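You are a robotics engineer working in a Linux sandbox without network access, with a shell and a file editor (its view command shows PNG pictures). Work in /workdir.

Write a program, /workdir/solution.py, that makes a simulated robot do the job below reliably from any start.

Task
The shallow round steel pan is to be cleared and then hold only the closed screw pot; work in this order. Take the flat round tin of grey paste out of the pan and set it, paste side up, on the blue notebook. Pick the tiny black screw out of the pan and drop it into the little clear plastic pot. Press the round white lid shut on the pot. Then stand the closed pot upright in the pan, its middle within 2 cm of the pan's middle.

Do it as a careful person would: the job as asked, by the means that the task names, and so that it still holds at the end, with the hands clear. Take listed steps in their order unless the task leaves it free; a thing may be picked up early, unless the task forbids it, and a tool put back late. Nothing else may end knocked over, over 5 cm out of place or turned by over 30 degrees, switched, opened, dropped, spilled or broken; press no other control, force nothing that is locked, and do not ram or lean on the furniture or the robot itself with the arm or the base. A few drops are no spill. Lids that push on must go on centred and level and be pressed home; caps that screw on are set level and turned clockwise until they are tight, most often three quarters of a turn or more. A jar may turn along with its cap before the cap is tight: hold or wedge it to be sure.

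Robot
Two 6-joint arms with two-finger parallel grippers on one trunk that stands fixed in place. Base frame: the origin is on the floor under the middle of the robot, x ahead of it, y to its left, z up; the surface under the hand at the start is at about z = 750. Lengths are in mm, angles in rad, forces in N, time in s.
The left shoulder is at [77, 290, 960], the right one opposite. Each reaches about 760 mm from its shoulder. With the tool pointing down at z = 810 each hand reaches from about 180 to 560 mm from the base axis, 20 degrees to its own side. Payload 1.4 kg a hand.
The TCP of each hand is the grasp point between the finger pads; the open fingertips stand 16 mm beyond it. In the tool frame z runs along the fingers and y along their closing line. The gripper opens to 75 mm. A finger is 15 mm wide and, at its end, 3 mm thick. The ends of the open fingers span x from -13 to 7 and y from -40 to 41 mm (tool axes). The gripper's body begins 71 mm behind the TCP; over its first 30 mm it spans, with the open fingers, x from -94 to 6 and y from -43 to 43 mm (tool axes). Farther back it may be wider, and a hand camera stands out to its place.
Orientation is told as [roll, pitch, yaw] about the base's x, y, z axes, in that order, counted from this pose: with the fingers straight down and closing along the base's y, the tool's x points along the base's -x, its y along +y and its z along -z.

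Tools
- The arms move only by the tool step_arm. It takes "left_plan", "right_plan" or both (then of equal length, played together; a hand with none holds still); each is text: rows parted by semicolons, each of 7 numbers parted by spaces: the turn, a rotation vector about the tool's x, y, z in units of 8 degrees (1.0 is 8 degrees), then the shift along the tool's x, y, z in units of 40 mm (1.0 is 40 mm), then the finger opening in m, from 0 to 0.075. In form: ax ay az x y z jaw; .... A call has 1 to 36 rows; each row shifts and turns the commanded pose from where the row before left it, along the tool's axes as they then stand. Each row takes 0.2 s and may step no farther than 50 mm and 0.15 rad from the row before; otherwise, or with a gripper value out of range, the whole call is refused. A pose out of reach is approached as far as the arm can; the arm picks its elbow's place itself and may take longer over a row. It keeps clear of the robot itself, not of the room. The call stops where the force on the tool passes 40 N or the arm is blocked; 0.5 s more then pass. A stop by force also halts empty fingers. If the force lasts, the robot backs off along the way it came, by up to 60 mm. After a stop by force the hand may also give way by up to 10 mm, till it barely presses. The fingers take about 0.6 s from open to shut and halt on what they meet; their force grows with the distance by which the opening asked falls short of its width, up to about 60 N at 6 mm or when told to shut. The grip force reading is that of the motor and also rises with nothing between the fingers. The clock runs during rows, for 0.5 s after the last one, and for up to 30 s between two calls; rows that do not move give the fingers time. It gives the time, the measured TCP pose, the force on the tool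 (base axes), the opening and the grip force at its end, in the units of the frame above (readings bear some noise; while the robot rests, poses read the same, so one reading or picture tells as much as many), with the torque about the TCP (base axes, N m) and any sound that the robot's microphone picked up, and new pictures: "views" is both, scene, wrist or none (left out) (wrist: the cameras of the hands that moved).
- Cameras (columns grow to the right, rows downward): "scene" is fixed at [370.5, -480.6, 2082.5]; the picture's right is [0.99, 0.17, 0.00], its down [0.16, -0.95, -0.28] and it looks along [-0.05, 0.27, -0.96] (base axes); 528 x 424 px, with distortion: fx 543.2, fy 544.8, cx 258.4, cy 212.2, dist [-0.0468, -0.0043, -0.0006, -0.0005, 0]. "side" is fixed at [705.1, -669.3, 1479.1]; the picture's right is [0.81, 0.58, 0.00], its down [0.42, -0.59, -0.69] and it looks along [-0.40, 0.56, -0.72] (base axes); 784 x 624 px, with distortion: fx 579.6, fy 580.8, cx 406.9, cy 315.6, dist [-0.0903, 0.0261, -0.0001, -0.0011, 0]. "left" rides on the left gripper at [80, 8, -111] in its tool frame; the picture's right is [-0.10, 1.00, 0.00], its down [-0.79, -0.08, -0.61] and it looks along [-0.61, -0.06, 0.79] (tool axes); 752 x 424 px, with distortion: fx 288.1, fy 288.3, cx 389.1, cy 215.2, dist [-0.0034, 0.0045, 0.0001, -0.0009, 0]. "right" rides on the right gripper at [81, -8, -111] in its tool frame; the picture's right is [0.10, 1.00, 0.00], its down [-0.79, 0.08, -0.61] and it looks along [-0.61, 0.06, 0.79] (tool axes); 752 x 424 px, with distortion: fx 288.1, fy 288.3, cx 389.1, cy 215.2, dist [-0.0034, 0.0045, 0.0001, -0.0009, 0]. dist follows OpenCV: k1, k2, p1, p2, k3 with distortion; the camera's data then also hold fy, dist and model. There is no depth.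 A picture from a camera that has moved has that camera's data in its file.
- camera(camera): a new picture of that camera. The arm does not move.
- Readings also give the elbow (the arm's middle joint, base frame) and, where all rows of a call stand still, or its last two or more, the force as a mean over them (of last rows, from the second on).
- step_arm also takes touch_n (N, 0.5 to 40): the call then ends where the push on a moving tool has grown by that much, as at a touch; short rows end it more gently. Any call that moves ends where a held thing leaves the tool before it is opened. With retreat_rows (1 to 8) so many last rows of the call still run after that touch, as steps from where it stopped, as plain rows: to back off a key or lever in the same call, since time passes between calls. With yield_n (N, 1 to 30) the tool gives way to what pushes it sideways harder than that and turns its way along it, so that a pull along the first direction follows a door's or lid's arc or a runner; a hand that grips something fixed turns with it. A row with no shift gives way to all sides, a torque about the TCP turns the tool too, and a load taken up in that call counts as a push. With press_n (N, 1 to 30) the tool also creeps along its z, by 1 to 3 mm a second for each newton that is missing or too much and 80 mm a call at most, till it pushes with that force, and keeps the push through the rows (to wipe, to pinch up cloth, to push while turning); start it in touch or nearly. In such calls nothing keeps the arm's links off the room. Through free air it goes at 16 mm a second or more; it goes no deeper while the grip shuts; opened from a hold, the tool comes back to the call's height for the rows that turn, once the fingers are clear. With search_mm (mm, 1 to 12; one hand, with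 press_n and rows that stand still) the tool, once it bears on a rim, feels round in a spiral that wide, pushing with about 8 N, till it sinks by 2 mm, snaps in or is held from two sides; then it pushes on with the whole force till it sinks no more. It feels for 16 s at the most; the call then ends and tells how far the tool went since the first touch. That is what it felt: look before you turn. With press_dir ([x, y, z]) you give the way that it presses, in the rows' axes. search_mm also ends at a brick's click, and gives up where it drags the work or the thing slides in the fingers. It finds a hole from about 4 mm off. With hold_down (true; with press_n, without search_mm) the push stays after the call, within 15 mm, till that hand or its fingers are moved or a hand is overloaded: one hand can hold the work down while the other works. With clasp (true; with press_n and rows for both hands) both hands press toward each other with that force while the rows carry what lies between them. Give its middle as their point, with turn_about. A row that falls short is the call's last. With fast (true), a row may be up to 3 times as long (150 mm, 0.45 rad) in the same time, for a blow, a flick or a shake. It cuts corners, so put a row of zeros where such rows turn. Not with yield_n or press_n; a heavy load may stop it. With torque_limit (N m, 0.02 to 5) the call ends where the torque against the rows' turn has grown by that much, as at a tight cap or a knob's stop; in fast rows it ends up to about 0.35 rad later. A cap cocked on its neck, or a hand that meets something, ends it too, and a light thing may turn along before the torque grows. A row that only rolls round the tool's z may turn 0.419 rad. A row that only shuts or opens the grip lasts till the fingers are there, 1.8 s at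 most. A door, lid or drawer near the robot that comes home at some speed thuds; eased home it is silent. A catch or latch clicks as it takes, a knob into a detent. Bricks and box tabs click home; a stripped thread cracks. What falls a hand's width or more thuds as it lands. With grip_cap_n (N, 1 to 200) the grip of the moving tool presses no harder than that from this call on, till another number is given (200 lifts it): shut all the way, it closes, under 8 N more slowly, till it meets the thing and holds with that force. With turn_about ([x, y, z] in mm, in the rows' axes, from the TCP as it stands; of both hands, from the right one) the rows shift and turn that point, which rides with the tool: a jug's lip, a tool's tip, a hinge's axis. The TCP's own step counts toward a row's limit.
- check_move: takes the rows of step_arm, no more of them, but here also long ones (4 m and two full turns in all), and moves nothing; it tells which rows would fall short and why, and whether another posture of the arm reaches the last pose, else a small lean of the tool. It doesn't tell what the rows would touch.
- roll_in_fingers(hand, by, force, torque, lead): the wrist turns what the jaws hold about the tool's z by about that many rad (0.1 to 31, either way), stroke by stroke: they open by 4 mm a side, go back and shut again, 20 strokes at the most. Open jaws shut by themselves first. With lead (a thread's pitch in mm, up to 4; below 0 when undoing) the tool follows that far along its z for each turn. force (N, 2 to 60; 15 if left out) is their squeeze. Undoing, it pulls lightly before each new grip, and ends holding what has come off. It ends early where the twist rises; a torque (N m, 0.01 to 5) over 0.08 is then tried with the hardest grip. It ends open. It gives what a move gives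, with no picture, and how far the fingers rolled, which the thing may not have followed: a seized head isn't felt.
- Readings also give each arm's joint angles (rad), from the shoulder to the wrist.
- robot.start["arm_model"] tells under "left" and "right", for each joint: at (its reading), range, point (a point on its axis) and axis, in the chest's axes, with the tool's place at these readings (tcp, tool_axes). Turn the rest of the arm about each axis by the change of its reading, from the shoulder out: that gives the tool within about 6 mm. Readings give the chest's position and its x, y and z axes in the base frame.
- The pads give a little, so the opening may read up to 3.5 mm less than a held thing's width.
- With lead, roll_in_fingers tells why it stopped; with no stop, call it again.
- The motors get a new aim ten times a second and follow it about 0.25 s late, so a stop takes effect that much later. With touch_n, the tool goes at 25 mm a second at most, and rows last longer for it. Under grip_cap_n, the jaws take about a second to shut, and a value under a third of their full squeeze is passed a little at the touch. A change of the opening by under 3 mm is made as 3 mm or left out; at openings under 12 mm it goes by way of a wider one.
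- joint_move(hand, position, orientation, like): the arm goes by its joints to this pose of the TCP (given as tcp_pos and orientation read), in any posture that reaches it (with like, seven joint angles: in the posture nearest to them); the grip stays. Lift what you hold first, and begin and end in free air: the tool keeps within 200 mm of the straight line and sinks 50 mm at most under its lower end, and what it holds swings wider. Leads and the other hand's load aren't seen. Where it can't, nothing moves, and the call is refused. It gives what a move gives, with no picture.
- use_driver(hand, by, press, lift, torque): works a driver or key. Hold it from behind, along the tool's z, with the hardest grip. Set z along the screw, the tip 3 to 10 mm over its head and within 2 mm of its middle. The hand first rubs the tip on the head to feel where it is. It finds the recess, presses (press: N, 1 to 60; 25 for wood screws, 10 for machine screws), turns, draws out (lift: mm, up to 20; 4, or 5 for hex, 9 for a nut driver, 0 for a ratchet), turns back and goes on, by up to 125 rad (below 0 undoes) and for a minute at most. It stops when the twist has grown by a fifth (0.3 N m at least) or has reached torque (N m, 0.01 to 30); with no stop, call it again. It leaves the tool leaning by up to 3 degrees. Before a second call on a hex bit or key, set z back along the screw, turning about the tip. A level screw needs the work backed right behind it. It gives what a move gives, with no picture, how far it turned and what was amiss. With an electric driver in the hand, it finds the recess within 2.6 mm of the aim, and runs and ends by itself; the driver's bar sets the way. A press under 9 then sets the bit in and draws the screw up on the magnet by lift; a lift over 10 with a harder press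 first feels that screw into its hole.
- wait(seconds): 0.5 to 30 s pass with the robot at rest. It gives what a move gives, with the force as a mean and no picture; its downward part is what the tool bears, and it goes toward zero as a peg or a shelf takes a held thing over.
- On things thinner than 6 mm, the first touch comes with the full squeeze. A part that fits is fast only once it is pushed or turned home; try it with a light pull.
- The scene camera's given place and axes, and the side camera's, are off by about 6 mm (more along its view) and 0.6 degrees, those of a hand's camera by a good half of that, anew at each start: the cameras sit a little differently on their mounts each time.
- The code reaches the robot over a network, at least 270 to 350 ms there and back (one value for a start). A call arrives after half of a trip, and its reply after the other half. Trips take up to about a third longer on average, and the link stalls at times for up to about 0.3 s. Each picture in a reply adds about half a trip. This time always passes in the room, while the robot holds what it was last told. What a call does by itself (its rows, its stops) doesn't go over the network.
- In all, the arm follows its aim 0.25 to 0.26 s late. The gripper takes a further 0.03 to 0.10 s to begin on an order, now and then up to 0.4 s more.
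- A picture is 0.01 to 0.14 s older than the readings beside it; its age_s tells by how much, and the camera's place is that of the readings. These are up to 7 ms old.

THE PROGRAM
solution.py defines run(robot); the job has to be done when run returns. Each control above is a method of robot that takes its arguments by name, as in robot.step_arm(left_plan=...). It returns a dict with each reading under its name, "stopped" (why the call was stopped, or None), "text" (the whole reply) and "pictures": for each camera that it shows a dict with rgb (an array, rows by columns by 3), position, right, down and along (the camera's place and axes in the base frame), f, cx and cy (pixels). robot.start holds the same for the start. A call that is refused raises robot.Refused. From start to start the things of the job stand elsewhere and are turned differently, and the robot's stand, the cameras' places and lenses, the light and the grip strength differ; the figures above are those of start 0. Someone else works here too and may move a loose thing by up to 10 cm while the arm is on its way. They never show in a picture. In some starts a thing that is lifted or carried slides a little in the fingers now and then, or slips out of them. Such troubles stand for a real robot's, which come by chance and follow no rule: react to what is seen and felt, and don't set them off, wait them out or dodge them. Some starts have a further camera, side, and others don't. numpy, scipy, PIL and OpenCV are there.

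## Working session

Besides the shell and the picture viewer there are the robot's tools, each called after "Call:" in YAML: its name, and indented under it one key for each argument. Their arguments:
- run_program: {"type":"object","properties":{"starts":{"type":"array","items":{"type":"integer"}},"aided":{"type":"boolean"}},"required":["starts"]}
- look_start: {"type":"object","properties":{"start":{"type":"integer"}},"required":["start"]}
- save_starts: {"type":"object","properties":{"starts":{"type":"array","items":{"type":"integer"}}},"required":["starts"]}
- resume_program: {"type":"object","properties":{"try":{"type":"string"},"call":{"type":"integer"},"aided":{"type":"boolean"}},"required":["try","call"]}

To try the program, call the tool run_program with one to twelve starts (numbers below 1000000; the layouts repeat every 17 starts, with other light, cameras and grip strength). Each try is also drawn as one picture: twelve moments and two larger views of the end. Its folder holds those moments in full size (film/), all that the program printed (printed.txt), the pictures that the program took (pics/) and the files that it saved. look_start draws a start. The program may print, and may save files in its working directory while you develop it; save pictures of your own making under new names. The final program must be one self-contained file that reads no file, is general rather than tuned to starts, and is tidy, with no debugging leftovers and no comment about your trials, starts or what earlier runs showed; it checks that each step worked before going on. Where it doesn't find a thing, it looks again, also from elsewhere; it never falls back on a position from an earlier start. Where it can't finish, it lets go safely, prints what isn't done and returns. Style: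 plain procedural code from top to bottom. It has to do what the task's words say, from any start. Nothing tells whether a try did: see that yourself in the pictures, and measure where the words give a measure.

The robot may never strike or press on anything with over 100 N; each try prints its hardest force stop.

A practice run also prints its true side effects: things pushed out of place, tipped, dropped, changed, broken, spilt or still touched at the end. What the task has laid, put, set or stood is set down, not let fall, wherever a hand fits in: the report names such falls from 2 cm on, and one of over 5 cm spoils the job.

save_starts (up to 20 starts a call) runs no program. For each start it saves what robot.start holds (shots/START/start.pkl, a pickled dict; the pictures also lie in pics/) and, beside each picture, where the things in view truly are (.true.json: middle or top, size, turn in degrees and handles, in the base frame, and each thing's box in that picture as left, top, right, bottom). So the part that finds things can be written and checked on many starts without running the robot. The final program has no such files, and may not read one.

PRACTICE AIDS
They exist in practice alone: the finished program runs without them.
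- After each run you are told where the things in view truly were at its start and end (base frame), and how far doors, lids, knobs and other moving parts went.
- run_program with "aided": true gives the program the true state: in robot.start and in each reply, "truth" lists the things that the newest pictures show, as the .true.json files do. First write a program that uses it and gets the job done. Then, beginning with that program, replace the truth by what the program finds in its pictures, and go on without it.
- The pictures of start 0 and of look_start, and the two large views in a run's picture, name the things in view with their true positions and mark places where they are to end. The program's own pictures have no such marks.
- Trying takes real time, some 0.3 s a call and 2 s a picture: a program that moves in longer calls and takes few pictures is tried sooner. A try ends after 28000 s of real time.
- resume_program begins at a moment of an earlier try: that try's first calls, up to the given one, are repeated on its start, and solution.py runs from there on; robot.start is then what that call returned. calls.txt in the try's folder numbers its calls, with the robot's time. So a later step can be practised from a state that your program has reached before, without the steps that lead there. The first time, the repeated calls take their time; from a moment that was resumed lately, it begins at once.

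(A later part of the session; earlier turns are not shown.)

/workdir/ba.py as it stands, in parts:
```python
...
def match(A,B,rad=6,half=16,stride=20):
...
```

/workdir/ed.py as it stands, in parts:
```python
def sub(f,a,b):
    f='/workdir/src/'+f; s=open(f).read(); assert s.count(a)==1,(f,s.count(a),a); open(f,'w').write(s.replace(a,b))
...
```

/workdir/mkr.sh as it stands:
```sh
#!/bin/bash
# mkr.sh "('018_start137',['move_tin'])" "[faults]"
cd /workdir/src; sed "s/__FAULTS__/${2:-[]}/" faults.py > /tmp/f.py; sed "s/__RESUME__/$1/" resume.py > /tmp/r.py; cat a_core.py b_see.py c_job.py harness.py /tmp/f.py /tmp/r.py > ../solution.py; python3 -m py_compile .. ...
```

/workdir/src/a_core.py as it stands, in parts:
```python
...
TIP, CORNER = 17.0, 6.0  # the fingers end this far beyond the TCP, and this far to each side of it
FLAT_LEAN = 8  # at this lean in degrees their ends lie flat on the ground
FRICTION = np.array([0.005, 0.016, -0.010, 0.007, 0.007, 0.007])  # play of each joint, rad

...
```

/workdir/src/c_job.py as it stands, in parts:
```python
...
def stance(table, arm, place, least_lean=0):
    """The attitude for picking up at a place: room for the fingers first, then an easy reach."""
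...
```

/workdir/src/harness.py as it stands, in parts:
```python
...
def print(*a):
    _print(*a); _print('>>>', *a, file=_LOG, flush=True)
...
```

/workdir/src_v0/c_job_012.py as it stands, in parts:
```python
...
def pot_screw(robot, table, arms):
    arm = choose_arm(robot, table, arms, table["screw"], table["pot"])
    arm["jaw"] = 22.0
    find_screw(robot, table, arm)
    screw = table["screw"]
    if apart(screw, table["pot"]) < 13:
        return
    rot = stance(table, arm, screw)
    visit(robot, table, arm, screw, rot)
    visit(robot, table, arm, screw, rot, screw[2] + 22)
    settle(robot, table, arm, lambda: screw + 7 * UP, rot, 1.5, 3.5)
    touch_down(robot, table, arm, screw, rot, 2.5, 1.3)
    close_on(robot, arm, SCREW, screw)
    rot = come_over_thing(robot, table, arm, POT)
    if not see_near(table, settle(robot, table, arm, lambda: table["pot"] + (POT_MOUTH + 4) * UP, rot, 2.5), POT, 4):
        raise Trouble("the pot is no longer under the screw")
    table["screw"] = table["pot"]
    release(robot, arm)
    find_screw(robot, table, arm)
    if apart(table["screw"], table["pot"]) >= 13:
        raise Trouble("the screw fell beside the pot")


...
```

```bash
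cd /workdir && cat src/c_job.py
```

```text
def overhead(robot):
    return new_view(robot.camera(camera="scene")["pictures"]["scene"])


def apart(one, other):
    return norm(np.subtract(one[:2], other[:2]))


def depth_inside(outline, xy):
    return cv2.pointPolygonTest(outline, (float(xy[0]), float(xy[1])), True)


def ground(table, xy):
    """Height of what a thing stands on at this place."""
    if apart(xy, table["pan"]) < 50:
        return PAN_FLOOR
    return NOTEBOOK_TOP if depth_inside(table["cover"], xy) > 0 else TABLE


def see_near(table, view, thing, spread=12):
    """Look for a thing close to its last place, and note where it is."""
    place = table[thing["name"]]
    middle, size, score = find_circle(view, thing, place[:2], spread, place[2], map_scale(table))
    found = score > thing["sure"] and abs(size - 1) < 0.06
    if found:
        table[thing["name"]] = point(middle, place[2])
    if found and thing is PAN and score > 0.7 and is_near(view):
        table["scales"].append(size * map_scale(table))
    return found


def see(table, view, thing, spread=130):
    """Look for a thing near its last place, then all around on whatever it may stand."""
    if spread == 130 and see_near(table, view, thing):
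        return True
    near, best = table[thing["name"]][:2], thing["sure"] + 0.05
    areas = [(near, spread, TABLE)]
    if thing is not PAN:
        areas += [(table["pan"][:2], 30, PAN_FLOOR), (near, spread, NOTEBOOK_TOP)]
    if thing is LID:
        areas += [(table["pot"][:2], 8, table["pot"][2] + POT_SEAT)]
    for centre, reach, foot in areas:
        middle, size, score = find_circle(view, thing, centre, reach, foot, map_scale(table))
        score -= 3 * max(abs(size - 1) - 0.03, 0)
        if score > best and (thing is PAN or reach == 8 or ground(table, middle) == foot):
            table[thing["name"]], best = point(middle, foot), score
    return best > thing["sure"] + 0.05


def see_notebook(table, view):
    """Note the notebook's outline and a place well inside it; what still holds good is kept."""
    outline, places, room = notebook_room(view)
    if room.max() < 35:
        return False
    if "cover" not in table or min(depth_inside(table["cover"], corner) for corner in outline) < -15:
        table["cover"] = outline
    if depth_inside(outline, table["notebook"]) < 32:
        table["notebook"] = point(places[room > room.max() - 3].mean(0), NOTEBOOK_TOP)
    return True


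# ---------------------------------------------------------------- choosing how to reach

def bearing(arm, xy):
    out = xy[:2] - arm["points"][0][:2]
    return np.degrees(np.arctan2(out[1], out[0]))


def lean_for(arm, xy, heading=None):
    """The least forward lean that reaches a place; a well bent elbow is worth some lean."""
    for lean in range(3, 35, 3):
        rot = attitude(bearing(arm, xy) if heading is None else heading, lean)
        tries = [inverse(arm, *to_read(arm, point(xy, z) - tip_offset(rot), rot), arm["at"], 0.06) for z in (755, 815)]
        if all(miss < 0.1 and q[2] > 1.0 - lean / 60 for q, miss in tries):
            return lean
    return 36


def facing(arm, xy):
    """The hand's attitude over a place: it leans as it must, and keeps a held round thing level if it can."""
    load = arm["load"]
    level = load["lean"] if load and load["thing"] is not SCREW else 0
    need = lean_for(arm, xy)
    return attitude(bearing(arm, xy), level if level and need < level + 6 else need)


def room_for_fingers(table, place, rot, jaw):
    """How far the open fingers stay from the pan's wall, from its rim and from the other things."""
    others = [table[name] for name in ("tin", "pot", "lid") if apart(table[name], place) > 10]
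    rooms = []
    for up, wall in ((0, 46), (TABLE + PAN["height"] - place[2], PAN["radius"] - 2)):
        section = np.array([(8, 2.5 + 0.16 * up, -up), (8, 0, -up), (-0.45 * up, 2, -up), (-6 - 0.9 * up, 0, -up)])
        section += [0, jaw / 2, 0]
        ends = (place + np.vstack([section, section * [1, -1, 1]]) @ rot.T)[:, :2]
        out = np.linalg.norm(ends - table["pan"][:2], axis=1)
        rooms.append(wall - out.max() if apart(place, table["pan"]) < 50 else out.min() - PAN["radius"] - 3)
        rooms += [np.linalg.norm(ends - other[:2], axis=1).min() - 23 for other in others if up == 0]
    return min(rooms)


def stance(table, arm, place, least_lean=0):
    """The attitude for picking up at a place: room for the fingers first, then an easy reach."""
    options = []
    for swerve in (0, 15, -15, 30, -30, 50, -50, 70, -70):
        heading = bearing(arm, place) + swerve
        lean = max(lean_for(arm, place, heading), least_lean)
        room = room_for_fingers(table, place, attitude(heading, lean), arm["jaw"])
        options.append((0.2 * lean + 0.05 * abs(swerve) - min(room, 3), heading, lean))
        if room >= 3 and swerve == 0:
            break
    return attitude(*min(options)[1:])


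# ---------------------------------------------------------------- skills of one hand

def rise(robot, arm, z):
    for _ in range(3):
        low = tips(arm)[2]
        if low < z - 4:
            move(robot, arm, point(tips(arm), z), pose(arm)[1], 6.0 if low < CARRY_HEIGHT else 20.0)


def park(robot, arm):
    if not arm["parked"]:
        rise(robot, arm, TABLE + 100)
        move(robot, arm, [270, SIDE[arm["hand"]] * 430, 955], attitude(0, 0), 35.0)
        arm["parked"] = True


def sweep(robot, table, arm):
    """Hand pictures of the table on the arm's own side, from one place after another."""
    side = SIDE[arm["hand"]]
    arm["parked"], arm["jaw"] = False, 75.0
    for x, y, z, lean in ((420, 160, 905, -8), (330, 150, 885, -12), (450, 300, 880, 0), (440, 40, 880, 5)):
        move(robot, arm, [x, side * y, z], attitude(-side * 15, lean))
        yield look(robot, table, arm)


def make_ready(robot, table, arm):
    """Map the table in front of a hand, and measure where its fingers sit under its camera."""
    mounts = []
    for view in sweep(robot, table, arm):
        mount, score = find_fingers(view, arm)
        if score > 0.4:
            mounts.append(mount)
        if len(mounts) >= 2 and view["placed"]:
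            arm["mount"], arm["ready"] = np.median(mounts, 0), True
            return
    raise Trouble("the %s hand's camera does not find its bearings" % arm["hand"])


def choose_arm(robot, table, arms, *places):
    """The arm that reaches all the places more easily; the other one gets out of the way."""
    arm, other = sorted(arms, key=lambda arm: max(lean_for(arm, xy) for xy in places) + 9 * arm["parked"])
    park(robot, other)
    if not arm["ready"]:
        make_ready(robot, table, arm)
    arm["parked"] = False
    return arm


def travel_height(arm):
    """Height of the fingertips on the way: what they hold just clears the pan."""
    return tips_for(arm, CARRY_HEIGHT * UP)[2] if arm["load"] else LOOK_HEIGHT


def check_load(arm):
    thing = arm["load"] and arm["load"]["thing"]
    if thing and not max(thing["width"] - 6, 1.2) < arm["gap"] < thing["width"] + 3:
        raise Trouble("the %s is not in the fingers" % thing["name"])


def look_past_load(robot, table, arm):
    """A hand picture in which the load is marked as hiding the table; a slide of it is noted."""
    check_load(arm)
    view, load = look(robot, table, arm), arm["load"]
    if load and load["thing"] in (LID, SHUT_POT):
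        slide, score = find_slide(view, load["thing"], load_foot(arm))
        if score > 0.35 and abs(slide) > 1.5:
            load["offset"], load["slide"] = load["offset"] + pose(arm)[1].T @ (slide * UP), load["slide"] + slide
    if load:
        rim = load_foot(arm) + np.c_[AROUND, np.zeros(len(AROUND))] * (load["thing"]["width"] / 2 + 1)
        hide(view, np.vstack([rim, rim + UP * load["thing"]["height"]]))
    return view


def visit(robot, table, arm, xy, rot, z=None):
    """Go over a place and look from there."""
    if apart(xy, tips(arm)) > 15:
        rise(robot, arm, travel_height(arm))
    move_exactly(robot, arm, point(xy, z or travel_height(arm)), rot, 14.0 if arm["load"] else 25.0)
    return look_past_load(robot, table, arm)


def lookouts(robot, table, arm, place):
    """Hand pictures of a place and its surroundings, each from somewhere else."""
    for ahead, aside in ((0, 0), (30, 0), (15, 70), (15, -70), (-70, 80), (-70, -80), (-130, 0), (90, 0)):
        spot = place + swing(arm, place) @ [ahead, aside, 0]
        if spot[0] > 220 and lean_for(arm, spot) <= 33:
            yield visit(robot, table, arm, spot, facing(arm, spot))


def come_over(robot, table, arm, name, sees, plan):
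    """Hover over a thing; follow it if it has been moved. Returns the hand's attitude there."""
    for _ in range(5):
        beyond = swing(arm, table[name])[:, 0] * 15 * bool(arm["load"])
        view = visit(robot, table, arm, table[name] + beyond, plan(table[name]))
        if name != "pan":
            see(table, view, PAN)
        if sees(view):
            if apart(table[name] + beyond, tips(arm)) < 18 and view["placed"]:
                return plan(table[name])
        elif not (sees(overhead(robot)) or any(sees(other) or sees(overhead(robot))
                                               for other in lookouts(robot, table, arm, table[name]))):
            raise Trouble("the %s is not to be seen" % name)
    raise Trouble("the hand does not get over the " + name)


def come_over_thing(robot, table, arm, thing, plan=None):
    return come_over(robot, table, arm, thing["name"], lambda view: see(table, view, thing),
                     plan or (lambda place: facing(arm, place)))


def settle(robot, table, arm, aim, rot, within, within_height=2.5):
    """Inch the fingertips to aim() till a picture shows them there."""
    inch(robot, arm, aim(), rot)
    for attempt in range(10):
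        view = look_past_load(robot, table, arm)
        miss, patience = aim() - tips(arm), 1 + 0.15 * attempt
        if abs(miss[2]) > within_height * patience or norm(miss[:2]) > 8:
            inch(robot, arm, aim(), rot)
        elif norm(miss[:2]) > within * patience:
            nudge(robot, arm, miss)
        else:
            return view
    raise Trouble("the hand does not come to rest where it should")


def touch_down(robot, table, arm, tip, rot, within, slack, give=0.0):
    """Lower the fingertips lightly to within slack of the height of tip, or within give if they bear there."""
    for beyond in (1.5, 3.0, 4.5, 6.0, 7.5):
        before = tips(arm)[2]
        inch(robot, arm, tip - beyond * UP, rot)
        look_past_load(robot, table, arm)
        if apart(tips(arm), tip) > within:
            inch(robot, arm, point(tip, tips(arm)[2] + 2), rot)
        elif tips(arm)[2] - tip[2] < (max(slack, give) if before - tips(arm)[2] < 0.7 else slack):
            return
    raise Trouble("the hand does not get down where it should")


def close_on(robot, table, arm, thing):
    """Grip a thing between the fingers, lift it, and note how it sits: the jaws centre it between them."""
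    place = table[thing["name"]]
    arm["load"] = {"thing": thing, "from": place, "offset": np.zeros(3), "slide": 0.0, "lean": lean_of(pose(arm)[1])}
    grip(robot, arm, 0.0, grip_cap_n=thing["squeeze"])
    check_load(arm)
    look(robot, table, arm)
    arm["load"]["offset"] = pose(arm)[1].T @ (tips(arm) - place) * [1, 0, 1]
    rise(robot, arm, travel_height(arm))
    check_load(arm)


def load_foot(arm):
    return tips(arm) - pose(arm)[1] @ arm["load"]["offset"]


def tips_for(arm, foot):
    """Where the fingertips are when the held thing has its foot at a place."""
    return foot + pose(arm)[1] @ arm["load"]["offset"]


def take(robot, table, arm, thing, least_lean):
    """Pick up a round thing by its sides, with the lean that the hand needs where it is to go."""
    name = thing["name"]
    arm["jaw"] = thing["width"] + 13
    for _ in range(3):
        rot = come_over_thing(robot, table, arm, thing, lambda place: stance(table, arm, place, least_lean))
        top = table[name] + thing["height"] * UP
        if (see_near(table, visit(robot, table, arm, top, rot, top[2] + 19), thing, 8) and
                see_near(table, settle(robot, table, arm, lambda: point(table[name], top[2] + 5), rot, 1.5, 3.5), thing, 8)):
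            break
    else:
        raise Trouble("the %s does not stay in its place" % name)
    touch_down(robot, table, arm, table[name] + thing["pinch"] * UP, rot, 3.5, 1.5)
    close_on(robot, table, arm, thing)


def release(robot, arm):
    load, arm["load"] = arm["load"], None
    grip(robot, arm, load["thing"]["width"] + 12)
    inch(robot, arm, tips(arm) + 12 * UP, pose(arm)[1])
    rise(robot, arm, CARRY_HEIGHT + 10)


def set_down(robot, table, arm, place, rot):
    settle(robot, table, arm, lambda: tips_for(arm, place + 9 * UP), rot, 4.0, 4.5)
    touch_down(robot, table, arm, tips_for(arm, place - UP), rot, 9.0, 2.5, 9.0)
    table[arm["load"]["thing"]["name"]] = place
    release(robot, arm)


def free_hand(robot, table, arm):
    """After a mishap: put back what is still held, or note where it was lost, and lift the hand."""
    load = arm["load"]
    if load:
        try:
            check_load(arm)
            rot = facing(arm, load["from"])
            visit(robot, table, arm, load["from"], rot)
            set_down(robot, table, arm, load["from"], rot)
        except Trouble:
            if arm["load"]:
                table[load["thing"]["name"]] = point(tips(arm), ground(table, tips(arm)))
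                release(robot, arm)
    if not arm["parked"]:
        rise(robot, arm, LOOK_HEIGHT)


# ---------------------------------------------------------------- the four steps

def move_tin(robot, table, arms):
    arm = choose_arm(robot, table, arms, table["tin"], table["notebook"])
    take(robot, table, arm, TIN, lean_for(arm, table["notebook"]))
    rot = come_over(robot, table, arm, "notebook", lambda view: see_notebook(table, view), lambda place: facing(arm, place))
    set_down(robot, table, arm, table["notebook"], rot)
    view = visit(robot, table, arm, table["tin"], rot)
    if not (see_notebook(table, view) and see_near(table, view, TIN) and depth_inside(table["cover"], table["tin"]) > 22):
        raise Trouble("the tin does not stand on the notebook")


def find_screw(robot, table, arm):
    """Look from several places till two views agree on the screw: in the pan, in the pot or beside them."""
    views = []
    for view in lookouts(robot, table, arm, table["screw"]):
        views.append(view)
        see(table, view, PAN)
        see_near(table, view, POT)
        areas = [(table["pan"], 43, PAN_FLOOR), (table["pot"], 12, table["pot"][2] + POT_FLOOR)]
        if len(views) > 3:
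            areas.append((table["screw"], 80, TABLE))
        for near, spread, foot in areas if len(views) > 1 else []:
            spot, strength = find_spot(views, near[:2], spread, foot)
            if strength > (0.33 if foot == TABLE else 0.14) and (spread == 12 or ground(table, spot) == foot):
                table["screw"] = point(spot, foot)
                return
    raise Trouble("the screw is not to be seen")


def pot_screw(robot, table, arms):
    arm = choose_arm(robot, table, arms, table["screw"], table["pot"])
    arm["jaw"] = 22.0
    find_screw(robot, table, arm)
    screw = table["screw"]
    if apart(screw, table["pot"]) < 13:
        return
    rot, pan = stance(table, arm, screw, FLAT_LEAN), table["pan"]
    for z in (LOOK_HEIGHT, PAN_FLOOR + 27):
        see(table, visit(robot, table, arm, screw, rot, z), PAN)
        if apart(table["pan"], pan) > 3:
            raise Trouble("the pan has been moved")
    settle(robot, table, arm, lambda: screw + 7 * UP, rot, 1.5, 3.5)
    touch_down(robot, table, arm, screw, rot, 2.5, 1.3)
    close_on(robot, table, arm, SCREW)
    rot = come_over_thing(robot, table, arm, POT)
    if not see_near(table, settle(robot, table, arm, lambda: table["pot"] + (POT_MOUTH + 4) * UP, rot, 2.5), POT, 4):
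        raise Trouble("the pot is no longer under the screw")
    table["screw"] = table["pot"]
    release(robot, arm)
    find_screw(robot, table, arm)
    if apart(table["screw"], table["pot"]) >= 13:
        raise Trouble("the screw fell beside the pot")


def press(robot, arm, force, **options):
    play(robot, arm, [arm["aim"]] * 10, press_n=force, press_dir=(arm["read"][1].T @ -UP).tolist(), **options)


def seat_lid(robot, table, arm, rot):
    """Lower the held lid over the pot's mouth; if it catches on the rim, feel round till it sinks."""
    pot = table["pot"]
    stray = 0.8 * swing(arm, pot)[:, 0]  # the elbow sticks, so a hand strays outward on its way down
    settle(robot, table, arm, lambda: tips_for(arm, pot + (POT_MOUTH + 9) * UP), rot, 3.0, 3.5)
    for _ in range(4):
        settle(robot, table, arm, lambda: tips_for(arm, pot - stray + (POT_MOUTH + 2.5) * UP), rot, 0.5, 1.5)
        for beyond in (0.0, 1.5):
            inch(robot, arm, tips_for(arm, pot - stray + (POT_SEAT - beyond) * UP), rot)
            look_past_load(robot, table, arm)
            miss = load_foot(arm) - pot
            if miss[2] < POT_SEAT + 1.5:
                return
        if norm(miss[:2]) < 1.3:
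            break
        stray += 0.6 * point(miss, 0)
        inch(robot, arm, tips(arm) + 4 * UP, rot)
    try:
        press(robot, arm, 12, search_mm=3)
    except Trouble:
        check_load(arm)
    look_past_load(robot, table, arm)
    miss, tipped = load_foot(arm) - pot, np.degrees(norm(turn_of(pose(arm)[1] @ rot.T))) > 10
    if not arm["snapped"] and (miss[2] > POT_SEAT + 1.8 or norm(miss[:2]) > 5 or tipped):
        raise Trouble("the lid does not sink over the pot's mouth")


def shut_pot(robot, table, arms):
    """Press the lid home while it is held, and try it by lifting: the pot has to come along."""
    arm = choose_arm(robot, table, arms, table["lid"], table["pot"], table["pan"])
    take(robot, table, arm, LID, max(lean_for(arm, table["pot"]), lean_for(arm, table["pan"]) - 9))
    load, arm["snapped"] = arm["load"], False
    load["from"] = table["lid's place"]
    rot = come_over_thing(robot, table, arm, POT)
    if lean_of(rot) > load["lean"] + 1:
        raise Trouble("the lid cannot be held level where the pot stands now")
    seat_lid(robot, table, arm, rot)
    for force in (12, 18, 24, 30):
        if not arm["snapped"]:
            press(robot, arm, force)
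    rise(robot, arm, travel_height(arm) + POT_SEAT)
    if see_near(table, look_past_load(robot, table, arm), POT) or not arm["snapped"]:
        raise Trouble("the lid does not hold on the pot")
    table["shut pot"] = table["pot"]
    load.update({"thing": SHUT_POT, "from": table["pot"], "offset": load["offset"] + pose(arm)[1].T @ ((POT_SEAT - 1) * UP)})


def stand_pot(robot, table, arms):
    arm = next((arm for arm in arms if arm["load"]), None)
    if arm and arm["load"]["slide"] > 2.5:
        raise Trouble("the pot hangs by the very edge of its lid")
    if not arm:
        arm = choose_arm(robot, table, arms, table["shut pot"], table["pan"])
        take(robot, table, arm, SHUT_POT, lean_for(arm, table["pan"]))
    rot = come_over_thing(robot, table, arm, PAN)
    set_down(robot, table, arm, point(table["pan"], PAN_FLOOR), rot)
    views = lookouts(robot, table, arm, table["pan"])
    if not (any(see(table, view, PAN) and see_near(table, view, SHUT_POT) for view in views) and
            apart(table["shut pot"], table["pan"]) < 14):
        raise Trouble("the pot does not stand in the middle of the pan")


def survey(robot, table, arms):
    """With the arms out of the way, find the things from above; look closer for those that do not show."""
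    for arm in arms:
        park(robot, arm)
    scene = table["scene"] = overhead(robot)
    read_table(scene)
    add_to_map(table, scene)
    views = [scene]
    for thing in (None, PAN, POT, LID):
        name = thing["name"] if thing else "notebook"
        table[name] = point((np.mean(MAP_X), np.mean(MAP_Y)), TABLE)
        while not any(see(table, view, thing, (210, 400)) if thing else see_notebook(table, view) for view in views):
            if len(views) > 1:
                raise Trouble("the %s is not to be seen" % name)
            for arm in arms:
                views += sweep(robot, table, arm)
                park(robot, arm)
    table["tin"] = table["screw"] = point(table["pan"], PAN_FLOOR)
    table["lid's place"] = table["lid"]
    see_near(table, scene, TIN, 30)


def run(robot):
    arms, table = [new_arm(robot.start, hand) for hand in SIDE], {"scales": []}
    steps = [(survey, "finding the things"), (move_tin, "setting the tin on the notebook"),
             (pot_screw, "dropping the screw into the pot"), (shut_pot, "pressing the lid shut"),
             (stand_pot, "standing the pot in the pan")]
    failures = 0
    while steps and failures < 5:
        try:
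            for arm in arms if failures else []:
                free_hand(robot, table, arm)
            steps[0][0](robot, table, arms)
            steps, failures = steps[1:], 0
        except (Trouble, robot.Refused) as trouble:
            print("While %s: %s." % (steps[0][1], trouble))
            failures += 1
    for arm in arms:
        try:
            free_hand(robot, table, arm)
            park(robot, arm)
        except (Trouble, robot.Refused) as trouble:
            print("While drawing back: %s." % trouble)
    print("Not done: %s." % ", ".join(words for _, words in steps) if steps else "The job is done.")
```

```bash
cd /workdir && cat src/harness.py src/faults.py src/resume.py; cat tr.sh after.sh
```

```text
# ======== dev harness
import pickle as _pk, traceback as _tb, time as _tm, sys as _sys
_run = run
VIEWS = []; MOVES = []; TRUTH = {}
_SHORT = {'thermal paste tin': 'tin', 'screw pot': 'pot', 'screw pot lid': 'lid', 'cover screw': 'screw', 'steel parts dish': 'pan', 'notebook': 'book'}
_LOG = open('trace.txt', 'w')
def _say(*a):
    _print(*a, file=_LOG, flush=True)
def _chain(n=2):
    f = _sys._getframe(n); names = []
    while f and f.f_code.co_name != 'run':
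        if f.f_code.co_name not in ('<lambda>', '<genexpr>', 'look', 'f', 'g', 'look_past_load', 'come_over_thing'): names.append(f.f_code.co_name)
        f = f.f_back
    return '/'.join(names[::-1][:4])
_fv = fit_view
def fit_view(view, matches, guess, reach):
    a = _fv(view, matches, guess, reach); view['agree'] = '%d/%d' % (a, len(matches[0])); return a
_lk = likeness
def likeness(table, view):
    r = _lk(table, view); view['agree'] += ' %.2f' % r; return r
_look = look
def look(robot, table, arm, *a, **k):
    v = _look(robot, table, arm, *a, **k)
    tag = _chain()
    VIEWS.append(dict(hand=arm['hand'], call=len(robot.log)-1, centre=v['centre'], axes=v['axes'], placed=v['placed'], agree=v.get('agree'), pose=pose(arm), read=arm['read'], gap=arm['gap'], mount=arm['mount'], tag=tag, load=arm['load'] and dict(arm['load']), places={n: table[n] for n in ('pan', 'tin', 'pot', 'lid', 'screw', 'shut pot', 'notebook') if n in table}))
    ch = ''
    for t in robot.log[-1][2].get('truth', []):
        n = _SHORT.get(t['name'])
        if n and 'centre' in t and TRUTH.get(n) != (t['centre'], t['tilt']):
            TRUTH[n] = (t['centre'], t['tilt']); ch += ' %s%s/%d' % (n, [int(c) for c in t['centre']], t['tilt'])
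    _say('%3d %s %-42s %s tips %s lean %.0f gap %.1f |%s' % (len(robot.log), arm['hand'][0], tag, v.get('agree') if v['placed'] else 'UNPLACED %s' % (v.get('agree'),), tips(arm), np.degrees(np.arccos(-pose(arm)[1][2, 2])), arm['gap'], ch))
    return v
_fc = find_circle
def find_circle(view, thing, near, spread, foot, scale):
    r = _fc(view, thing, near, spread, foot, scale)
    if thing is not PAN or r[2] < 0.8: _say('        %s%s %s foot %d -> %s r%.3f s%.2f' % (thing['name'], ' (scene)' * int(view['centre'][2] > 1200), np.max(spread), foot, r[0], r[1], r[2]))
    return r
_fs = find_spot
def find_spot(views, near, spread, foot):
    r = _fs(views, near, spread, foot); _say('        spot n%d %s foot %d -> %s s%.2f' % (len(views), spread, foot, r[0], r[1])); return r
_fsl = find_slide
def find_slide(view, thing, foot):
    r = _fsl(view, thing, foot)
    if abs(r[0]) > 1.5 and r[1] > 0.35: _say('    slide %.1f s%.2f' % r)
    return r
_play = play
def play(robot, arm, aims, **o):
    q0 = arm['q']
    try:
        _play(robot, arm, aims, **o)
    finally:
        MOVES.append(dict(hand=arm['hand'], tag=_chain(), call=len(robot.log), q0=q0, aims=np.array(aims), q=arm['q'], bias=arm['bias'], kind=_sys._getframe(1).f_code.co_name))
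        if 'press_n' in o: _say('    press', o['press_n'], tips(arm), robot.log[-1][2][arm['hand'] + '_contact_force'])
_print = print
def print(*a):
    _print(*a); _print('>>>', *a, file=_LOG, flush=True)
class _Rec:
    def __init__(s, robot):
        s._r = robot; s.start = robot.start; s.Refused = robot.Refused; s.log = []
    def __getattr__(s, name):
        def f(**k):
            r = getattr(s._r, name)(**k)
            s.log.append((name, k, r))
            if r.get('stopped') or 'out of reach' in r['text'] or 'heard' in r['text']:
                m = '   [call %d t=%s] %s' % (len(s.log), r.get('time_s'), ' | '.join(l for l in r['text'].split('\n') if not l.startswith(('left_', 'right_', 'chest', 'time_s', 'left joints', 'right joints'))))
                print(m.replace('; the commanded pose is now the measured one', '').replace('stopped in ', ''))
            return r
        return f
def run(robot):
    rec = _Rec(robot); t = _tm.process_time()
    np.set_printoptions(precision=1, suppress=True, linewidth=200)
    try:
        _run(rec)
    except Exception as e:
        print('EXC', repr(e), _tb.format_exc()[-300:] if not isinstance(e, Trouble) else ''); _say(_tb.format_exc())
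    print('cpu', round(_tm.process_time() - t))
    _pk.dump((robot.start, rec.log, VIEWS), open('log.pkl', 'wb')); _pk.dump(MOVES, open('moves.pkl', 'wb'))

# ======== fault injection (dev)
FAULTS = __FAULTS__
_me = move_exactly
def move_exactly(robot, arm, tip, rot, stride=25.0):
    name = arm['load'] and arm['load']['thing']['name']
    if name in FAULTS and apart(tip, tips(arm)) > 40:
        FAULTS.remove(name)
        rng = np.random.default_rng(int(abs(tips(arm)[0]) * 1000))
        f = rng.uniform(0, 0.95); here, axes = tips(arm), pose(arm)[1]
        def at(f): return here + f * (tip - here), turn(f * turn_of(rot @ axes.T)) @ axes
        move(robot, arm, *at(f), stride)
        arm['jaw'] = arm['load']['thing']['width'] + 3
        move(robot, arm, *at(f + 20 / apart(tip, here)), 7.0)
        grip(robot, arm, 0.0)
        _say('>>> INJECTED drop of', name, 'at', tips(arm), 'f %.2f' % f)
        raise Trouble('injected drop of the ' + name)
    return _me(robot, arm, tip, rot, stride)
def _shifted(step, names):
    def g(robot, table, arms):
        for n in names:
            if 'move ' + n in FAULTS:
                FAULTS.remove('move ' + n)
                a = np.random.default_rng(int(abs(table[n][0]) * 1000)).uniform(0, 6.28); d = 95 * np.array([np.cos(a), np.sin(a), 0])
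                for m in [n] + ['tin', 'screw'] * (n == 'pan' and step.__name__ == 'move_tin'): table[m] = table[m] + d
                if n == 'notebook': table['cover'] = (table['cover'] + d[:2]).astype(np.float32)
                _say('>>> INJECTED shift of', n, d)
        return step(robot, table, arms)
    return g
move_tin = _shifted(move_tin, ['pan', 'notebook']); pot_screw = _shifted(pot_screw, ['pot'])
shut_pot = _shifted(shut_pot, ['lid', 'pot']); stand_pot = _shifted(stand_pot, ['pan'])

# ======== resume (dev)
_RES, _SKIP = __RESUME__
for _n in _SKIP: globals()[_n] = lambda *a: None
_run0 = _run
def _run(robot):
    s0 = _pk.load(open('/workdir/runs/%s/log.pkl' % _RES, 'rb'))[0]
    pics = {h: robot.camera(camera=h)['pictures'][h] for h in SIDE}
    robot.start = {**s0, **robot.wait(seconds=0.5), 'pictures': pics}
    _run0(robot)
#!/bin/bash
# tr.sh RUN_START [from] [to]: short trace between call numbers
grep -v '^        ' /workdir/runs/$1/trace.txt | sed -e 's/  */ /g' -e 's/ [0-9]*\/[0-9]* \(0\.[0-9]*\) tips/ \1/' -e 's/come_over\/visit/over/' -e 's/touch_down/td/' -e 's/move_tin/T/' -e 's/pot_screw/S/' -e 's/shut_pot/L/' -e 's/stand_pot/P/' -e 's/ lean / l/' -e 's/ gap / g/' -e 's/choose_arm\/make_ready\///' | awk -v a=${2:-0} -v b=${3:-99999} '{ if ($1+0>0) n=$1+0; if (n>=a && n<=b) print }' | cut -c1-170
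#!/bin/bash
# after.sh RUN pattern n : n lines of the full trace after a pattern
grep -m1 -A$3 "$2" /workdir/runs/$1/trace.txt | sed -e 's/  */ /g' -e 's/ [0-9]*\/[0-9]* \(0\.[0-9]*\) tips/ \1/' -e 's/come_over\/visit/over/' -e 's/touch_down/td/' -e 's/move_tin/T/' -e 's/pot_screw/S/' -e 's/shut_pot/L/' -e 's/stand_pot/P/' -e 's/ lean / l/' -e 's/ gap / g/' -e 's/find_screw\/lookouts\/visit/find/' -e 's/ foot / f/' | cut -c1-150
```

```bash
cd /workdir && cat ed.py && python3 - <<'E'
from ed import *
sub('src/a_core.py','FLAT_LEAN = 8  # at this lean in degrees their ends lie flat on the ground\n','')
sub('src/c_job.py','stance(table, arm, screw, FLAT_LEAN)','stance(table, arm, screw)')
sub('src/c_job.py','max(thing["width"] - 6, 1.2) < arm["gap"]','max(thing["width"] - 6, 0.15) < arm["gap"]')
E
grep -n "FLAT_LEAN" src/*.py; ls runs; ls runs/018_start137; sed -n 85,100p runs/018_start137/calls.txt | cut -c1-150; ./tr.sh 018_start137 80 135
```

```text
def sub(f,a,b):
    f='/workdir/src/'+f; s=open(f).read(); assert s.count(a)==1,(f,s.count(a),a); open(f,'w').write(s.replace(a,b))
def between(f,a,b,new):
    f='/workdir/src/'+f; s=open(f).read(); i=s.index(a); j=s.index(b,i+1); open(f,'w').write(s[:i]+new+s[j:])
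src/a_core.py:17:FLAT_LEAN = 8  # at this lean in degrees their ends lie flat on the ground
src/c_job.py:359:    rot, pan = stance(table, arm, screw, FLAT_LEAN), table["pan"]
002_start0
003_start0
003_start5
004_start0
004_start5
004_start7
005_start18
005_start5
006_start19
006_start20
006_start21
006_start23
006_start24
006_start5
007_start24
007_start5
008_start24
009_start24
010_start24
010_start5
011_start24
011_start5
012_start20
012_start24
012_start5
013_start101
013_start102
013_start103
013_start20
014_start102
014_start104
014_start20
015_start105
015_start106
015_start107
015_start108
015_start109
015_start20
016_start101
016_start103
016_start105
016_start110
016_start111
016_start112
016_start113
016_start114
016_start115
016_start116
016_start117
016_start118
017_start110
017_start119
017_start120
017_start121
017_start122
017_start123
017_start124
017_start125
017_start126
017_start127
017_start128
017_start129
018_start130
018_start131
018_start132
018_start133
018_start134
018_start135
018_start136
018_start137
calls.txt
film
film.png
log.pkl
moves.pkl
pics
printed.txt
solution.py
trace.txt
85 229.2 s step_arm
86 229.5 s camera
87 232.9 s step_arm
88 235.1 s step_arm
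89 237.5 s step_arm
90 239.2 s step_arm
91 241.0 s step_arm
92 244.1 s step_arm
93 246.3 s step_arm
94 248.6 s step_arm
95 254.2 s step_arm
96 254.6 s camera
97 260.8 s step_arm
98 261.1 s camera
99 268.4 s step_arm
100 268.7 s camera
 80 l S/visit 0.83 [394.5 -14. 788.4] l6 g22.3 |
 82 l S/settle 0.82 [394.5 -15.5 766.5] l6 g22.3 |
 84 l S/td 0.84 [395.1 -14.9 759.8] l5 g22.3 |
 86 l S/close_on 0.86 [395.8 -14.3 759.8] l5 g3.6 | screw[401, -11, 762]/2
>>> INJECTED drop of screw at [391.8 27.8 786. ] f 0.15
>>> While dropping the screw into the pot: injected drop of the screw.
 96 l S/find_screw/lookouts/visit 0.86 [392.8 27.6 820.3] l3 g22.0 | screw[390, 3, 762]/180
 98 l S/find_screw/lookouts/visit 0.82 [413.1 7.8 816.5] l6 g22.0 |
100 l S/visit 0.75 [387.4 -0.5 822. ] l3 g22.0 |
102 l S/visit 0.78 [384.9 -0.2 787.7] l3 g22.0 |
104 l S/settle 0.82 [383.9 0.8 766.9] l3 g22.0 |
106 l S/td 0.85 [384.8 -0.2 759.7] l3 g22.0 |
108 l S/close_on 0.85 [387.1 0.4 759.6] l3 g3.6 | screw[392, 2, 762]/180
>>> While dropping the screw into the pot: the screw is not in the fingers.
114 l S/find_screw/lookouts/visit 0.89 [386. 1.5 816.2] l3 g22.3 | screw[397, 5, 762]/180
116 l S/find_screw/lookouts/visit 0.85 [407.1 -17.9 817. ] l6 g22.3 |
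118 l S/visit 0.80 [393.1 0.5 821.9] l4 g22.3 |
120 l S/visit 0.83 [391.8 3.4 785.3] l3 g22.3 |
122 l S/settle 0.85 [392.5 1.3 770.2] l3 g22.3 |
124 l S/settle 0.87 [391.4 2.4 768.1] l3 g22.3 |
126 l S/td 0.87 [392.8 1.2 761. ] l3 g22.3 |
128 l S/close_on 0.87 [393.7 2.6 759.7] l3 g3.8 | screw[398, 6, 762]/180
>>> While dropping the screw into the pot: the screw is not in the fingers.
134 l S/find_screw/lookouts/visit 0.90 [392. 3.5 819. ] l3 g22.3 | screw[397, 5, 762]/180Traceback (most recent call last):
  File "<stdin>", line 2, in <module>
  File "/workdir/ed.py", line 2, in sub
    f='/workdir/src/'+f; s=open(f).read(); assert s.count(a)==1,(f,s.count(a),a); open(f,'w').write(s.replace(a,b))
                           ~~~~^^^
FileNotFoundError: [Errno 2] No such file or directory: '/workdir/src/src/a_core.py'
```

```bash
cd /workdir && python3 - <<'E'
from ed import *
sub('a_core.py','FLAT_LEAN = 8  # at this lean in degrees their ends lie flat on the ground\n','')
sub('c_job.py','stance(table, arm, screw, FLAT_LEAN)','stance(table, arm, screw)')
sub('c_job.py','max(thing["width"] - 6, 1.2) < arm["gap"]','max(thing["width"] - 6, 0.15) < arm["gap"]')
E
grep -n "FLAT_LEAN" src/*.py; ./mkr.sh "('018_start137',['move_tin','shut_pot','stand_pot'])"; tail -12 solution.py
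```

```text
move_tin = _shifted(move_tin, ['pan', 'notebook']); pot_screw = _shifted(pot_screw, ['pot'])
shut_pot = _shifted(shut_pot, ['lid', 'pot']); stand_pot = _shifted(stand_pot, ['pan'])

# ======== resume (dev)
_RES, _SKIP = ('018_start137',['move_tin','shut_pot','stand_pot'])
for _n in _SKIP: globals()[_n] = lambda *a: None
_run0 = _run
def _run(robot):
    s0 = _pk.load(open('/workdir/runs/%s/log.pkl' % _RES, 'rb'))[0]
    pics = {h: robot.camera(camera=h)['pictures'][h] for h in SIDE}
    robot.start = {**s0, **robot.wait(seconds=0.5), 'pictures': pics}
    _run0(robot)
```

Call:
resume_program:
  try: "018_start137"
  call: 95
  aided: true

```text
start 137: the program ran to its end; ended at 704 s after 179 calls; force stops 0; side effects: none; picture: runs/019_start137/film.png
truly, at the start (base frame, mm): thermal paste tin middle [400.0, -47.0, 766.0], turned 90.0 degrees; notebook middle [306.0, -187.0, 756.0], turned 92.0 degrees; cover screw middle [400.0, -12.0, 762.0], turned 90.0 degrees; screw pot middle [381.0, 141.0, 761.0], turned -68.0 degrees; parts dish top [400.0, -30.0, 760.0], turned 90.0 degrees; steel parts dish middle [400.0, -30.0, 766.0], turned 90.0 degrees; screw pot lid middle [320.0, 90.0, 754.0], turned 90.0 degrees; paste spreader middle [560.0, -133.0, 754.0], turned 94.0 degrees; laptop charging plug middle [635.0, 189.0, 755.0], turned -180.0 degrees; charger lead middle [621.0, 398.0, 753.0]; test button middle [590.0, 512.0, 785.0], slid to -0.0 (shut 0.0, open 2.0); cleaning cloth middle [565.0, -392.0, 751.0], its own corners [[645.0, -431.0, 751.0], [643.0, -431.0, 752.0], [485.0, -427.0, 752.0], [486.0, -428.0, 751.0]], 54% lying open; DVD drive middle [718.0, -65.0, 764.0], turned 94.0 degrees; laptop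 bottom cover middle [728.0, -54.0, 756.0], turned 90.0 degrees
truly, at the end (base frame, mm): thermal paste tin middle [303.0, -181.0, 769.0], turned 55.0 degrees; notebook middle [306.0, -187.0, 756.0], turned 92.0 degrees; cover screw middle [368.0, 27.0, 762.0], turned 165.0 degrees; screw pot middle [381.0, 141.0, 761.0], turned -68.0 degrees; parts dish top [391.0, -11.0, 761.0], turned 97.0 degrees; cleaning cloth middle [565.0, -392.0, 751.0], its own corners [[645.0, -431.0, 751.0], [643.0, -431.0, 752.0], [485.0, -427.0, 752.0], [486.0, -428.0, 751.0]], 54% lying open; screw pot lid middle [320.0, 90.0, 754.0], turned 90.0 degrees; charger lead middle [621.0, 398.0, 753.0]
truly, parts that move: test button slides from 0 (shut) to 2 (open) mm: -0 at the start, -0 to -0 on the way, -0 at the end; erase button slides from 0 (shut) to 2 (open) mm: -0 at the start, -0 to -0 on the way, -0 at the end
While dropping the screw into the pot: the screw is not in the fingers.
While dropping the screw into the pot: the hand does not get down where it should.
While dropping the screw into the pot: the hand does not get down where it should.
While dropping the screw into the pot: the hand does not get down where it should.
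While dropping the screw into the pot: the screw is not in the fingers.
Not done: dropping the screw into the pot, pressing the lid shut, standing the pot in the pan.
cpu 35
```

```bash
cd /workdir && ls runs | tail -3 && ./tr.sh 019_start137
```

```text
018_start136
018_start137
019_start137
 9 l S/sweep 0.77 [416.6 153.4 897.5] l6 g74.5 | tin[303, -181, 769]/0 book[306, -187, 756]/0 screw[390, 3, 762]/180 pot[381, 141, 761]/0 lid[320, 90, 754]/0 pan[400, -30
 11 l S/sweep 0.87 [331.9 150.6 879.6] l12 g74.5 |
 13 l S/find_screw/lookouts/visit 0.76 [393.5 -31.1 819.8] l5 g23.4 |
 15 l S/find_screw/lookouts/visit 0.81 [413.1 -53.8 814.7] l11 g23.4 |
 18 l S/visit 0.73 [388.6 -1.1 825. ] l4 g23.4 |
 20 l S/visit 0.81 [383.5 -0.2 787.4] l3 g23.4 |
 22 l S/settle 0.84 [384.6 -0.2 766.4] l2 g23.4 |
 24 l S/td 0.88 [385.4 -2.4 759.9] l3 g23.4 |
 26 l S/close_on 0.88 [386. -1.6 759.8] l2 g3.6 |
>>> While dropping the screw into the pot: the screw is not in the fingers.
 32 l S/find_screw/lookouts/visit 0.85 [385.2 -0.2 818.4] l3 g22.0 | screw[382, 11, 762]/61
 34 l S/find_screw/lookouts/visit 0.85 [406.6 -23.4 815.9] l6 g22.0 |
 37 l S/find_screw/lookouts/visit 0.83 [443.8 41.2 821.2] l6 g22.0 |
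 39 l S/find_screw/lookouts/visit 0.76 [349.6 -63. 817.8] l6 g22.0 |
 41 l S/visit 0.86 [379.8 6.2 823.8] l3 g22.0 |
 43 l S/visit 0.85 [377.5 8.9 786.8] l3 g22.0 |
 45 l S/settle 0.88 [377.9 10.3 777.4] l2 g22.0 | screw[382, 13, 760]/59 pan[400, -27, 770]/8
 47 l S/settle 0.84 [379.6 3.4 771. ] l4 g22.0 | screw[382, 12, 762]/61 pan[400, -29, 766]/0
 49 l S/settle 0.86 [380. 2.9 768.5] l3 g22.0 | pan[401, -29, 766]/0
 51 l S/settle 0.88 [378.7 4.4 768.6] l3 g22.0 | screw[381, 13, 762]/61 pan[401, -27, 766]/0
 53 l S/settle 0.88 [377.5 5.8 768.6] l3 g22.0 | screw[380, 14, 762]/61 pan[401, -25, 766]/0
 55 l S/td 0.89 [379.7 3.9 761.2] l3 g22.0 | screw[380, 15, 762]/61
 58 l S/td 0.90 [380.5 3.8 759.9] l3 g22.0 | pan[400, -25, 766]/0
 61 l S/td 0.91 [380.6 4.4 759.9] l2 g22.0 | screw[379, 15, 762]/61
 64 l S/td 0.92 [380.6 4.3 759.8] l2 g22.0 |
 67 l S/td 0.92 [381.1 4.9 759.5] l4 g22.0 | pan[400, -24, 766]/1
>>> While dropping the screw into the pot: the hand does not get down where it should.
 71 l S/find_screw/lookouts/visit 0.88 [375.5 7.3 817.9] l3 g22.0 | pan[400, -24, 766]/0
 73 l S/find_screw/lookouts/visit 0.84 [400.6 -13.3 821.1] l6 g22.0 |
 75 l S/find_screw/lookouts/visit 0.86 [435.4 48.6 820.3] l3 g22.0 |
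 77 l S/find_screw/lookouts/visit 0.78 [342.7 -54.7 818.2] l3 g22.0 |
 79 l S/visit 0.90 [374.8 13.1 823.4] l3 g22.0 |
 81 l S/visit 0.89 [374.2 9.5 785.9] l3 g22.0 |
 83 l S/settle 0.91 [377.6 8.1 770.4] l3 g22.0 | screw[378, 15, 762]/61
 85 l S/settle 0.90 [377.3 8.3 768.2] l3 g22.0 | screw[378, 16, 762]/61 pan[400, -23, 766]/0
 87 l S/settle 0.88 [375.8 9.5 766.9] l2 g22.0 | screw[376, 17, 762]/61 pan[400, -21, 766]/0
 89 l S/td 0.89 [377.2 7.8 759.6] l2 g22.0 |
 92 l S/td 0.90 [377.5 8.1 759.7] l2 g22.0 | screw[376, 18, 762]/61 pan[400, -20, 766]/0
 95 l S/td 0.90 [377.7 7.2 759.7] l4 g22.0 |
 98 l S/td 0.91 [378.4 7.7 759.7] l4 g22.0 |
101 l S/td 0.92 [378.3 8.4 759.7] l3 g22.0 |
>>> While dropping the screw into the pot: the hand does not get down where it should.
105 l S/find_screw/lookouts/visit 0.88 [372.3 9.4 819.1] l3 g22.0 |
107 l S/find_screw/lookouts/visit 0.82 [394.3 -10.5 815.7] l3 g22.0 |
110 l S/find_screw/lookouts/visit 0.86 [433.3 52.6 823.4] l3 g22.0 |
112 l S/find_screw/lookouts/visit 0.80 [339.7 -51.6 818.2] l3 g22.0 |
114 l S/find_screw/lookouts/visit 0.82 [378.3 119.9 822.3] l3 g22.0 |
116 l S/visit 0.90 [371.8 10.1 819.9] l3 g22.0 |
118 l S/visit 0.90 [372.9 14.7 785.1] l3 g22.0 |
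120 l S/settle 0.91 [374.3 10.2 768.9] l3 g22.0 |
122 l S/settle 0.91 [374.4 10.2 768.8] l3 g22.0 |
124 l S/settle 0.90 [374.2 11.4 768.6] l3 g22.0 | screw[375, 19, 762]/61 pan[400, -19, 766]/0
126 l S/settle 0.87 [372.6 12.8 768.9] l2 g22.0 | screw[374, 20, 762]/61 pan[399, -18, 766]/0
128 l S/td 0.88 [374.7 11.3 762. ] l3 g22.0 | pan[398, -17, 766]/0
131 l S/td 0.88 [375.1 11.3 760.7] l2 g22.0 | screw[373, 20, 762]/61
134 l S/td 0.88 [375.3 11.6 759.7] l2 g22.0 |
137 l S/td 0.89 [375.6 11.1 759.7] l2 g22.0 |
140 l S/td 0.90 [374.5 11.2 759.6] l4 g22.0 |
>>> While dropping the screw into the pot: the hand does not get down where it should.
144 l S/find_screw/lookouts/visit 0.88 [370.8 12.3 821. ] l3 g22.0 | screw[373, 21, 762]/61
146 l S/find_screw/lookouts/visit 0.84 [393.6 -5.2 822.1] l3 g22.0 |
148 l S/find_screw/lookouts/visit 0.85 [428.6 54.8 821.9] l3 g22.0 |
150 l S/find_screw/lookouts/visit 0.79 [337.5 -49.3 818.8] l3 g22.0 |
152 l S/find_screw/lookouts/visit 0.88 [374.9 120.5 819.7] l3 g22.0 |
154 l S/find_screw/lookouts/visit 0.74 [270.1 0.3 819.5] l3 g22.0 |
156 l S/find_screw/lookouts/visit 0.86 [276.4 102.2 821.6] l3 g22.0 |
158 l S/find_screw/lookouts/visit 0.77 [434. -46.7 819.8] l15 g22.0 |
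160 l S/visit 0.90 [372.6 15.6 821.4] l4 g22.0 |
162 l S/visit 0.90 [369.9 15.4 785.8] l3 g22.0 |
164 l S/settle 0.89 [371.8 13.8 768.6] l3 g22.0 | screw[372, 21, 762]/61 pan[397, -16, 766]/0
166 l S/settle 0.89 [371.7 13.9 767.8] l3 g22.0 |
168 l S/settle 0.87 [370.6 15. 767.5] l2 g22.0 | screw[371, 23, 762]/62 pan[396, -15, 766]/0
170 l S/settle 0.85 [368.2 18.6 767. ] l2 g22.0 | screw[368, 26, 762]/61 pan[393, -12, 766]/0
172 l S/td 0.86 [369.1 16.5 759.9] l2 g22.0 | pan[393, -11, 766]/0
>>> While dropping the screw into the pot: the screw is not in the fingers.
>>> Not done: dropping the screw into the pot, pressing the lid shut, standing the pot in the pan.
>>> cpu 35
```

```bash
cd /workdir && python3 - <<'E'
import glob,re,collections,numpy as np
S=collections.defaultdict(list)
for f in sorted(glob.glob('runs/01[67]_*/trace.txt')):
    for l in open(f):
        m=re.match(r'\s+(lid|shut pot|tin|pot|pan)( \(scene\))? (\d+) foot (\d+) -> \[.*\] r([\d.]+) s([-\d.]+)',l)
        if m: S[(m[1],m[2] or '',int(m[3]),int(m[4]))].append((float(m[6]),float(m[5])))
for k in sorted(S):
    a=np.array(S[k]); print(k,len(a),'score',np.round(np.percentile(a[:,0],[0,5,50,100]),2),'size',np.round(np.percentile(a[:,1],[0,50,100]),3))
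E
cat jumps.py | head -30
```

```text
('lid', '', 8, 750) 52 score [0.86 0.91 0.96 0.99] size [17.98 18.34 18.8 ]
('lid', '', 12, 750) 26 score [0.97 0.98 0.99 1.  ] size [18.07 18.39 18.82]
('lid', ' (scene)', 8, 767) 24 score [0.32 0.33 0.65 0.83] size [17.47 18.02 18.71]
('lid', ' (scene)', 30, 760) 24 score [0.39 0.4  0.46 0.56] size [17.81  18.865 20.41 ]
('lid', ' (scene)', 400, 750) 24 score [0.99 0.99 1.   1.  ] size [18.31 18.84 19.1 ]
('lid', ' (scene)', 400, 763) 24 score [0.99 0.99 1.   1.  ] size [17.97  18.575 18.86 ]
('pan', '', 12, 750) 112 score [0.   0.03 0.52 0.8 ] size [55.66  57.045 59.62 ]
('pan', '', 130, 750) 70 score [0.16 0.25 0.44 0.61] size [54.55 56.95 59.62]
('pan', ' (scene)', 12, 750) 8 score [0.1  0.11 0.14 0.21] size [55.49  56.655 57.73 ]
('pan', ' (scene)', 130, 750) 8 score [0.45 0.45 0.48 0.5 ] size [54.58 56.55 57.87]
('pot', '', 4, 750) 24 score [0.72 0.73 0.78 0.82] size [15.86 16.09 16.68]
('pot', '', 12, 750) 171 score [-0.05 -0.02  0.96  1.  ] size [15.4  16.1  16.78]
('pot', '', 30, 760) 12 score [-0.04 -0.03  0.06  0.12] size [15.61 17.02 18.07]
('pot', '', 130, 750) 1 score [0.71 0.71 0.71 0.71] size [15.93 15.93 15.93]
('pot', '', 130, 763) 1 score [0.5 0.5 0.5 0.5] size [14.26 14.26 14.26]
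('pot', '', 400, 750) 11 score [0.08 0.1  0.89 0.97] size [15.95 16.25 16.68]
('pot', '', 400, 763) 11 score [0.09 0.1  0.67 0.94] size [15.17 15.51 16.21]
('pot', ' (scene)', 30, 760) 33 score [-0.03 -0.01  0.02  0.12] size [15.48 16.68 18.59]
('pot', ' (scene)', 400, 750) 33 score [0.09 0.17 0.49 0.83] size [14.63 16.04 16.36]
('pot', ' (scene)', 400, 763) 33 score [0.1  0.18 0.42 0.8 ] size [15.43 15.86 16.75]
('shut pot', '', 8, 750) 8 score [0.93 0.93 0.95 0.97] size [18.07 18.11 18.14]
('shut pot', '', 12, 750) 4 score [0.98 0.98 0.98 0.98] size [18.08 18.09 18.12]
('shut pot', '', 12, 760) 26 score [0.34 0.47 0.87 0.99] size [18.03 18.47 19.27]
('tin', '', 8, 760) 56 score [0.34 0.36 0.8  0.99] size [20.18  20.775 21.64 ]
('tin', '', 12, 760) 48 score [0.14 0.17 0.57 0.96] size [19.07 20.96 21.5 ]
('tin', '', 12, 763) 24 score [0.78 0.82 0.91 0.98] size [20.11 20.48 20.91]
('tin', '', 30, 760) 16 score [0.36 0.37 0.48 0.99] size [20.22  21.095 21.51 ]
('tin', '', 130, 750) 16 score [0.29 0.33 0.41 0.63] size [19.53 20.37 22.08]
('tin', '', 130, 763) 16 score [0.53 0.55 0.6  0.93] size [19.8  20.66 21.1 ]
('tin', ' (scene)', 12, 760) 8 score [0.36 0.36 0.4  0.54] size [20.1   20.205 20.58 ]
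('tin', ' (scene)', 30, 760) 30 score [0.28 0.31 0.43 0.67] size [19.78 20.23 20.98]
('tin', ' (scene)', 130, 750) 6 score [0.4  0.4  0.41 0.46] size [20.39 20.43 20.54]
('tin', ' (scene)', 130, 763) 6 score [0.36 0.36 0.37 0.41] size [20.1  20.18 20.34]
import pickle,numpy as np,glob,sys
# things that jump while no hand is near; held things that leave
for d in sorted(sum([glob.glob('runs/'+p) for p in sys.argv[1:]],[])):
    try: start,log,views=pickle.load(open(d+'/log.pkl','rb'))
    except Exception: continue
    th={t['name']:(np.array(t['centre']),0) for t in start.get('truth',[]) if 'centre' in t}
    tags={v['call']:v['tag'] for v in views}; tag=''; tcp={}; T=0
    for i,(n,k,r) in enumerate(log):
        tag=tags.get(i,tag)
        for h in ('left','right'):
            if h+'_tcp_pos' in r: tcp[h]=np.array(r[h+'_tcp_pos']); T=r['time_s']
        if 'left the tool' in str(r.get('stopped')): print(d[5:],'call',i+1,'SLIP after',tag)
        for t in r.get('truth',[]):
            if 'centre' not in t: continue
            c=np.array(t['centre'])
            if t['name'] in th:
                o,j=th[t['name']]
                if np.linalg.norm((c-o)[:2])>8 and abs(c[2]-o[2])<2 and c[2]<769.5 and t['name']!='cover screw':
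                    print(d[5:],'calls',j,i+1,'t',T,t['name'],o,'->',c,tag,[v.round() for v in tcp.values()])
            th[t['name']]=(c,i+1)
```

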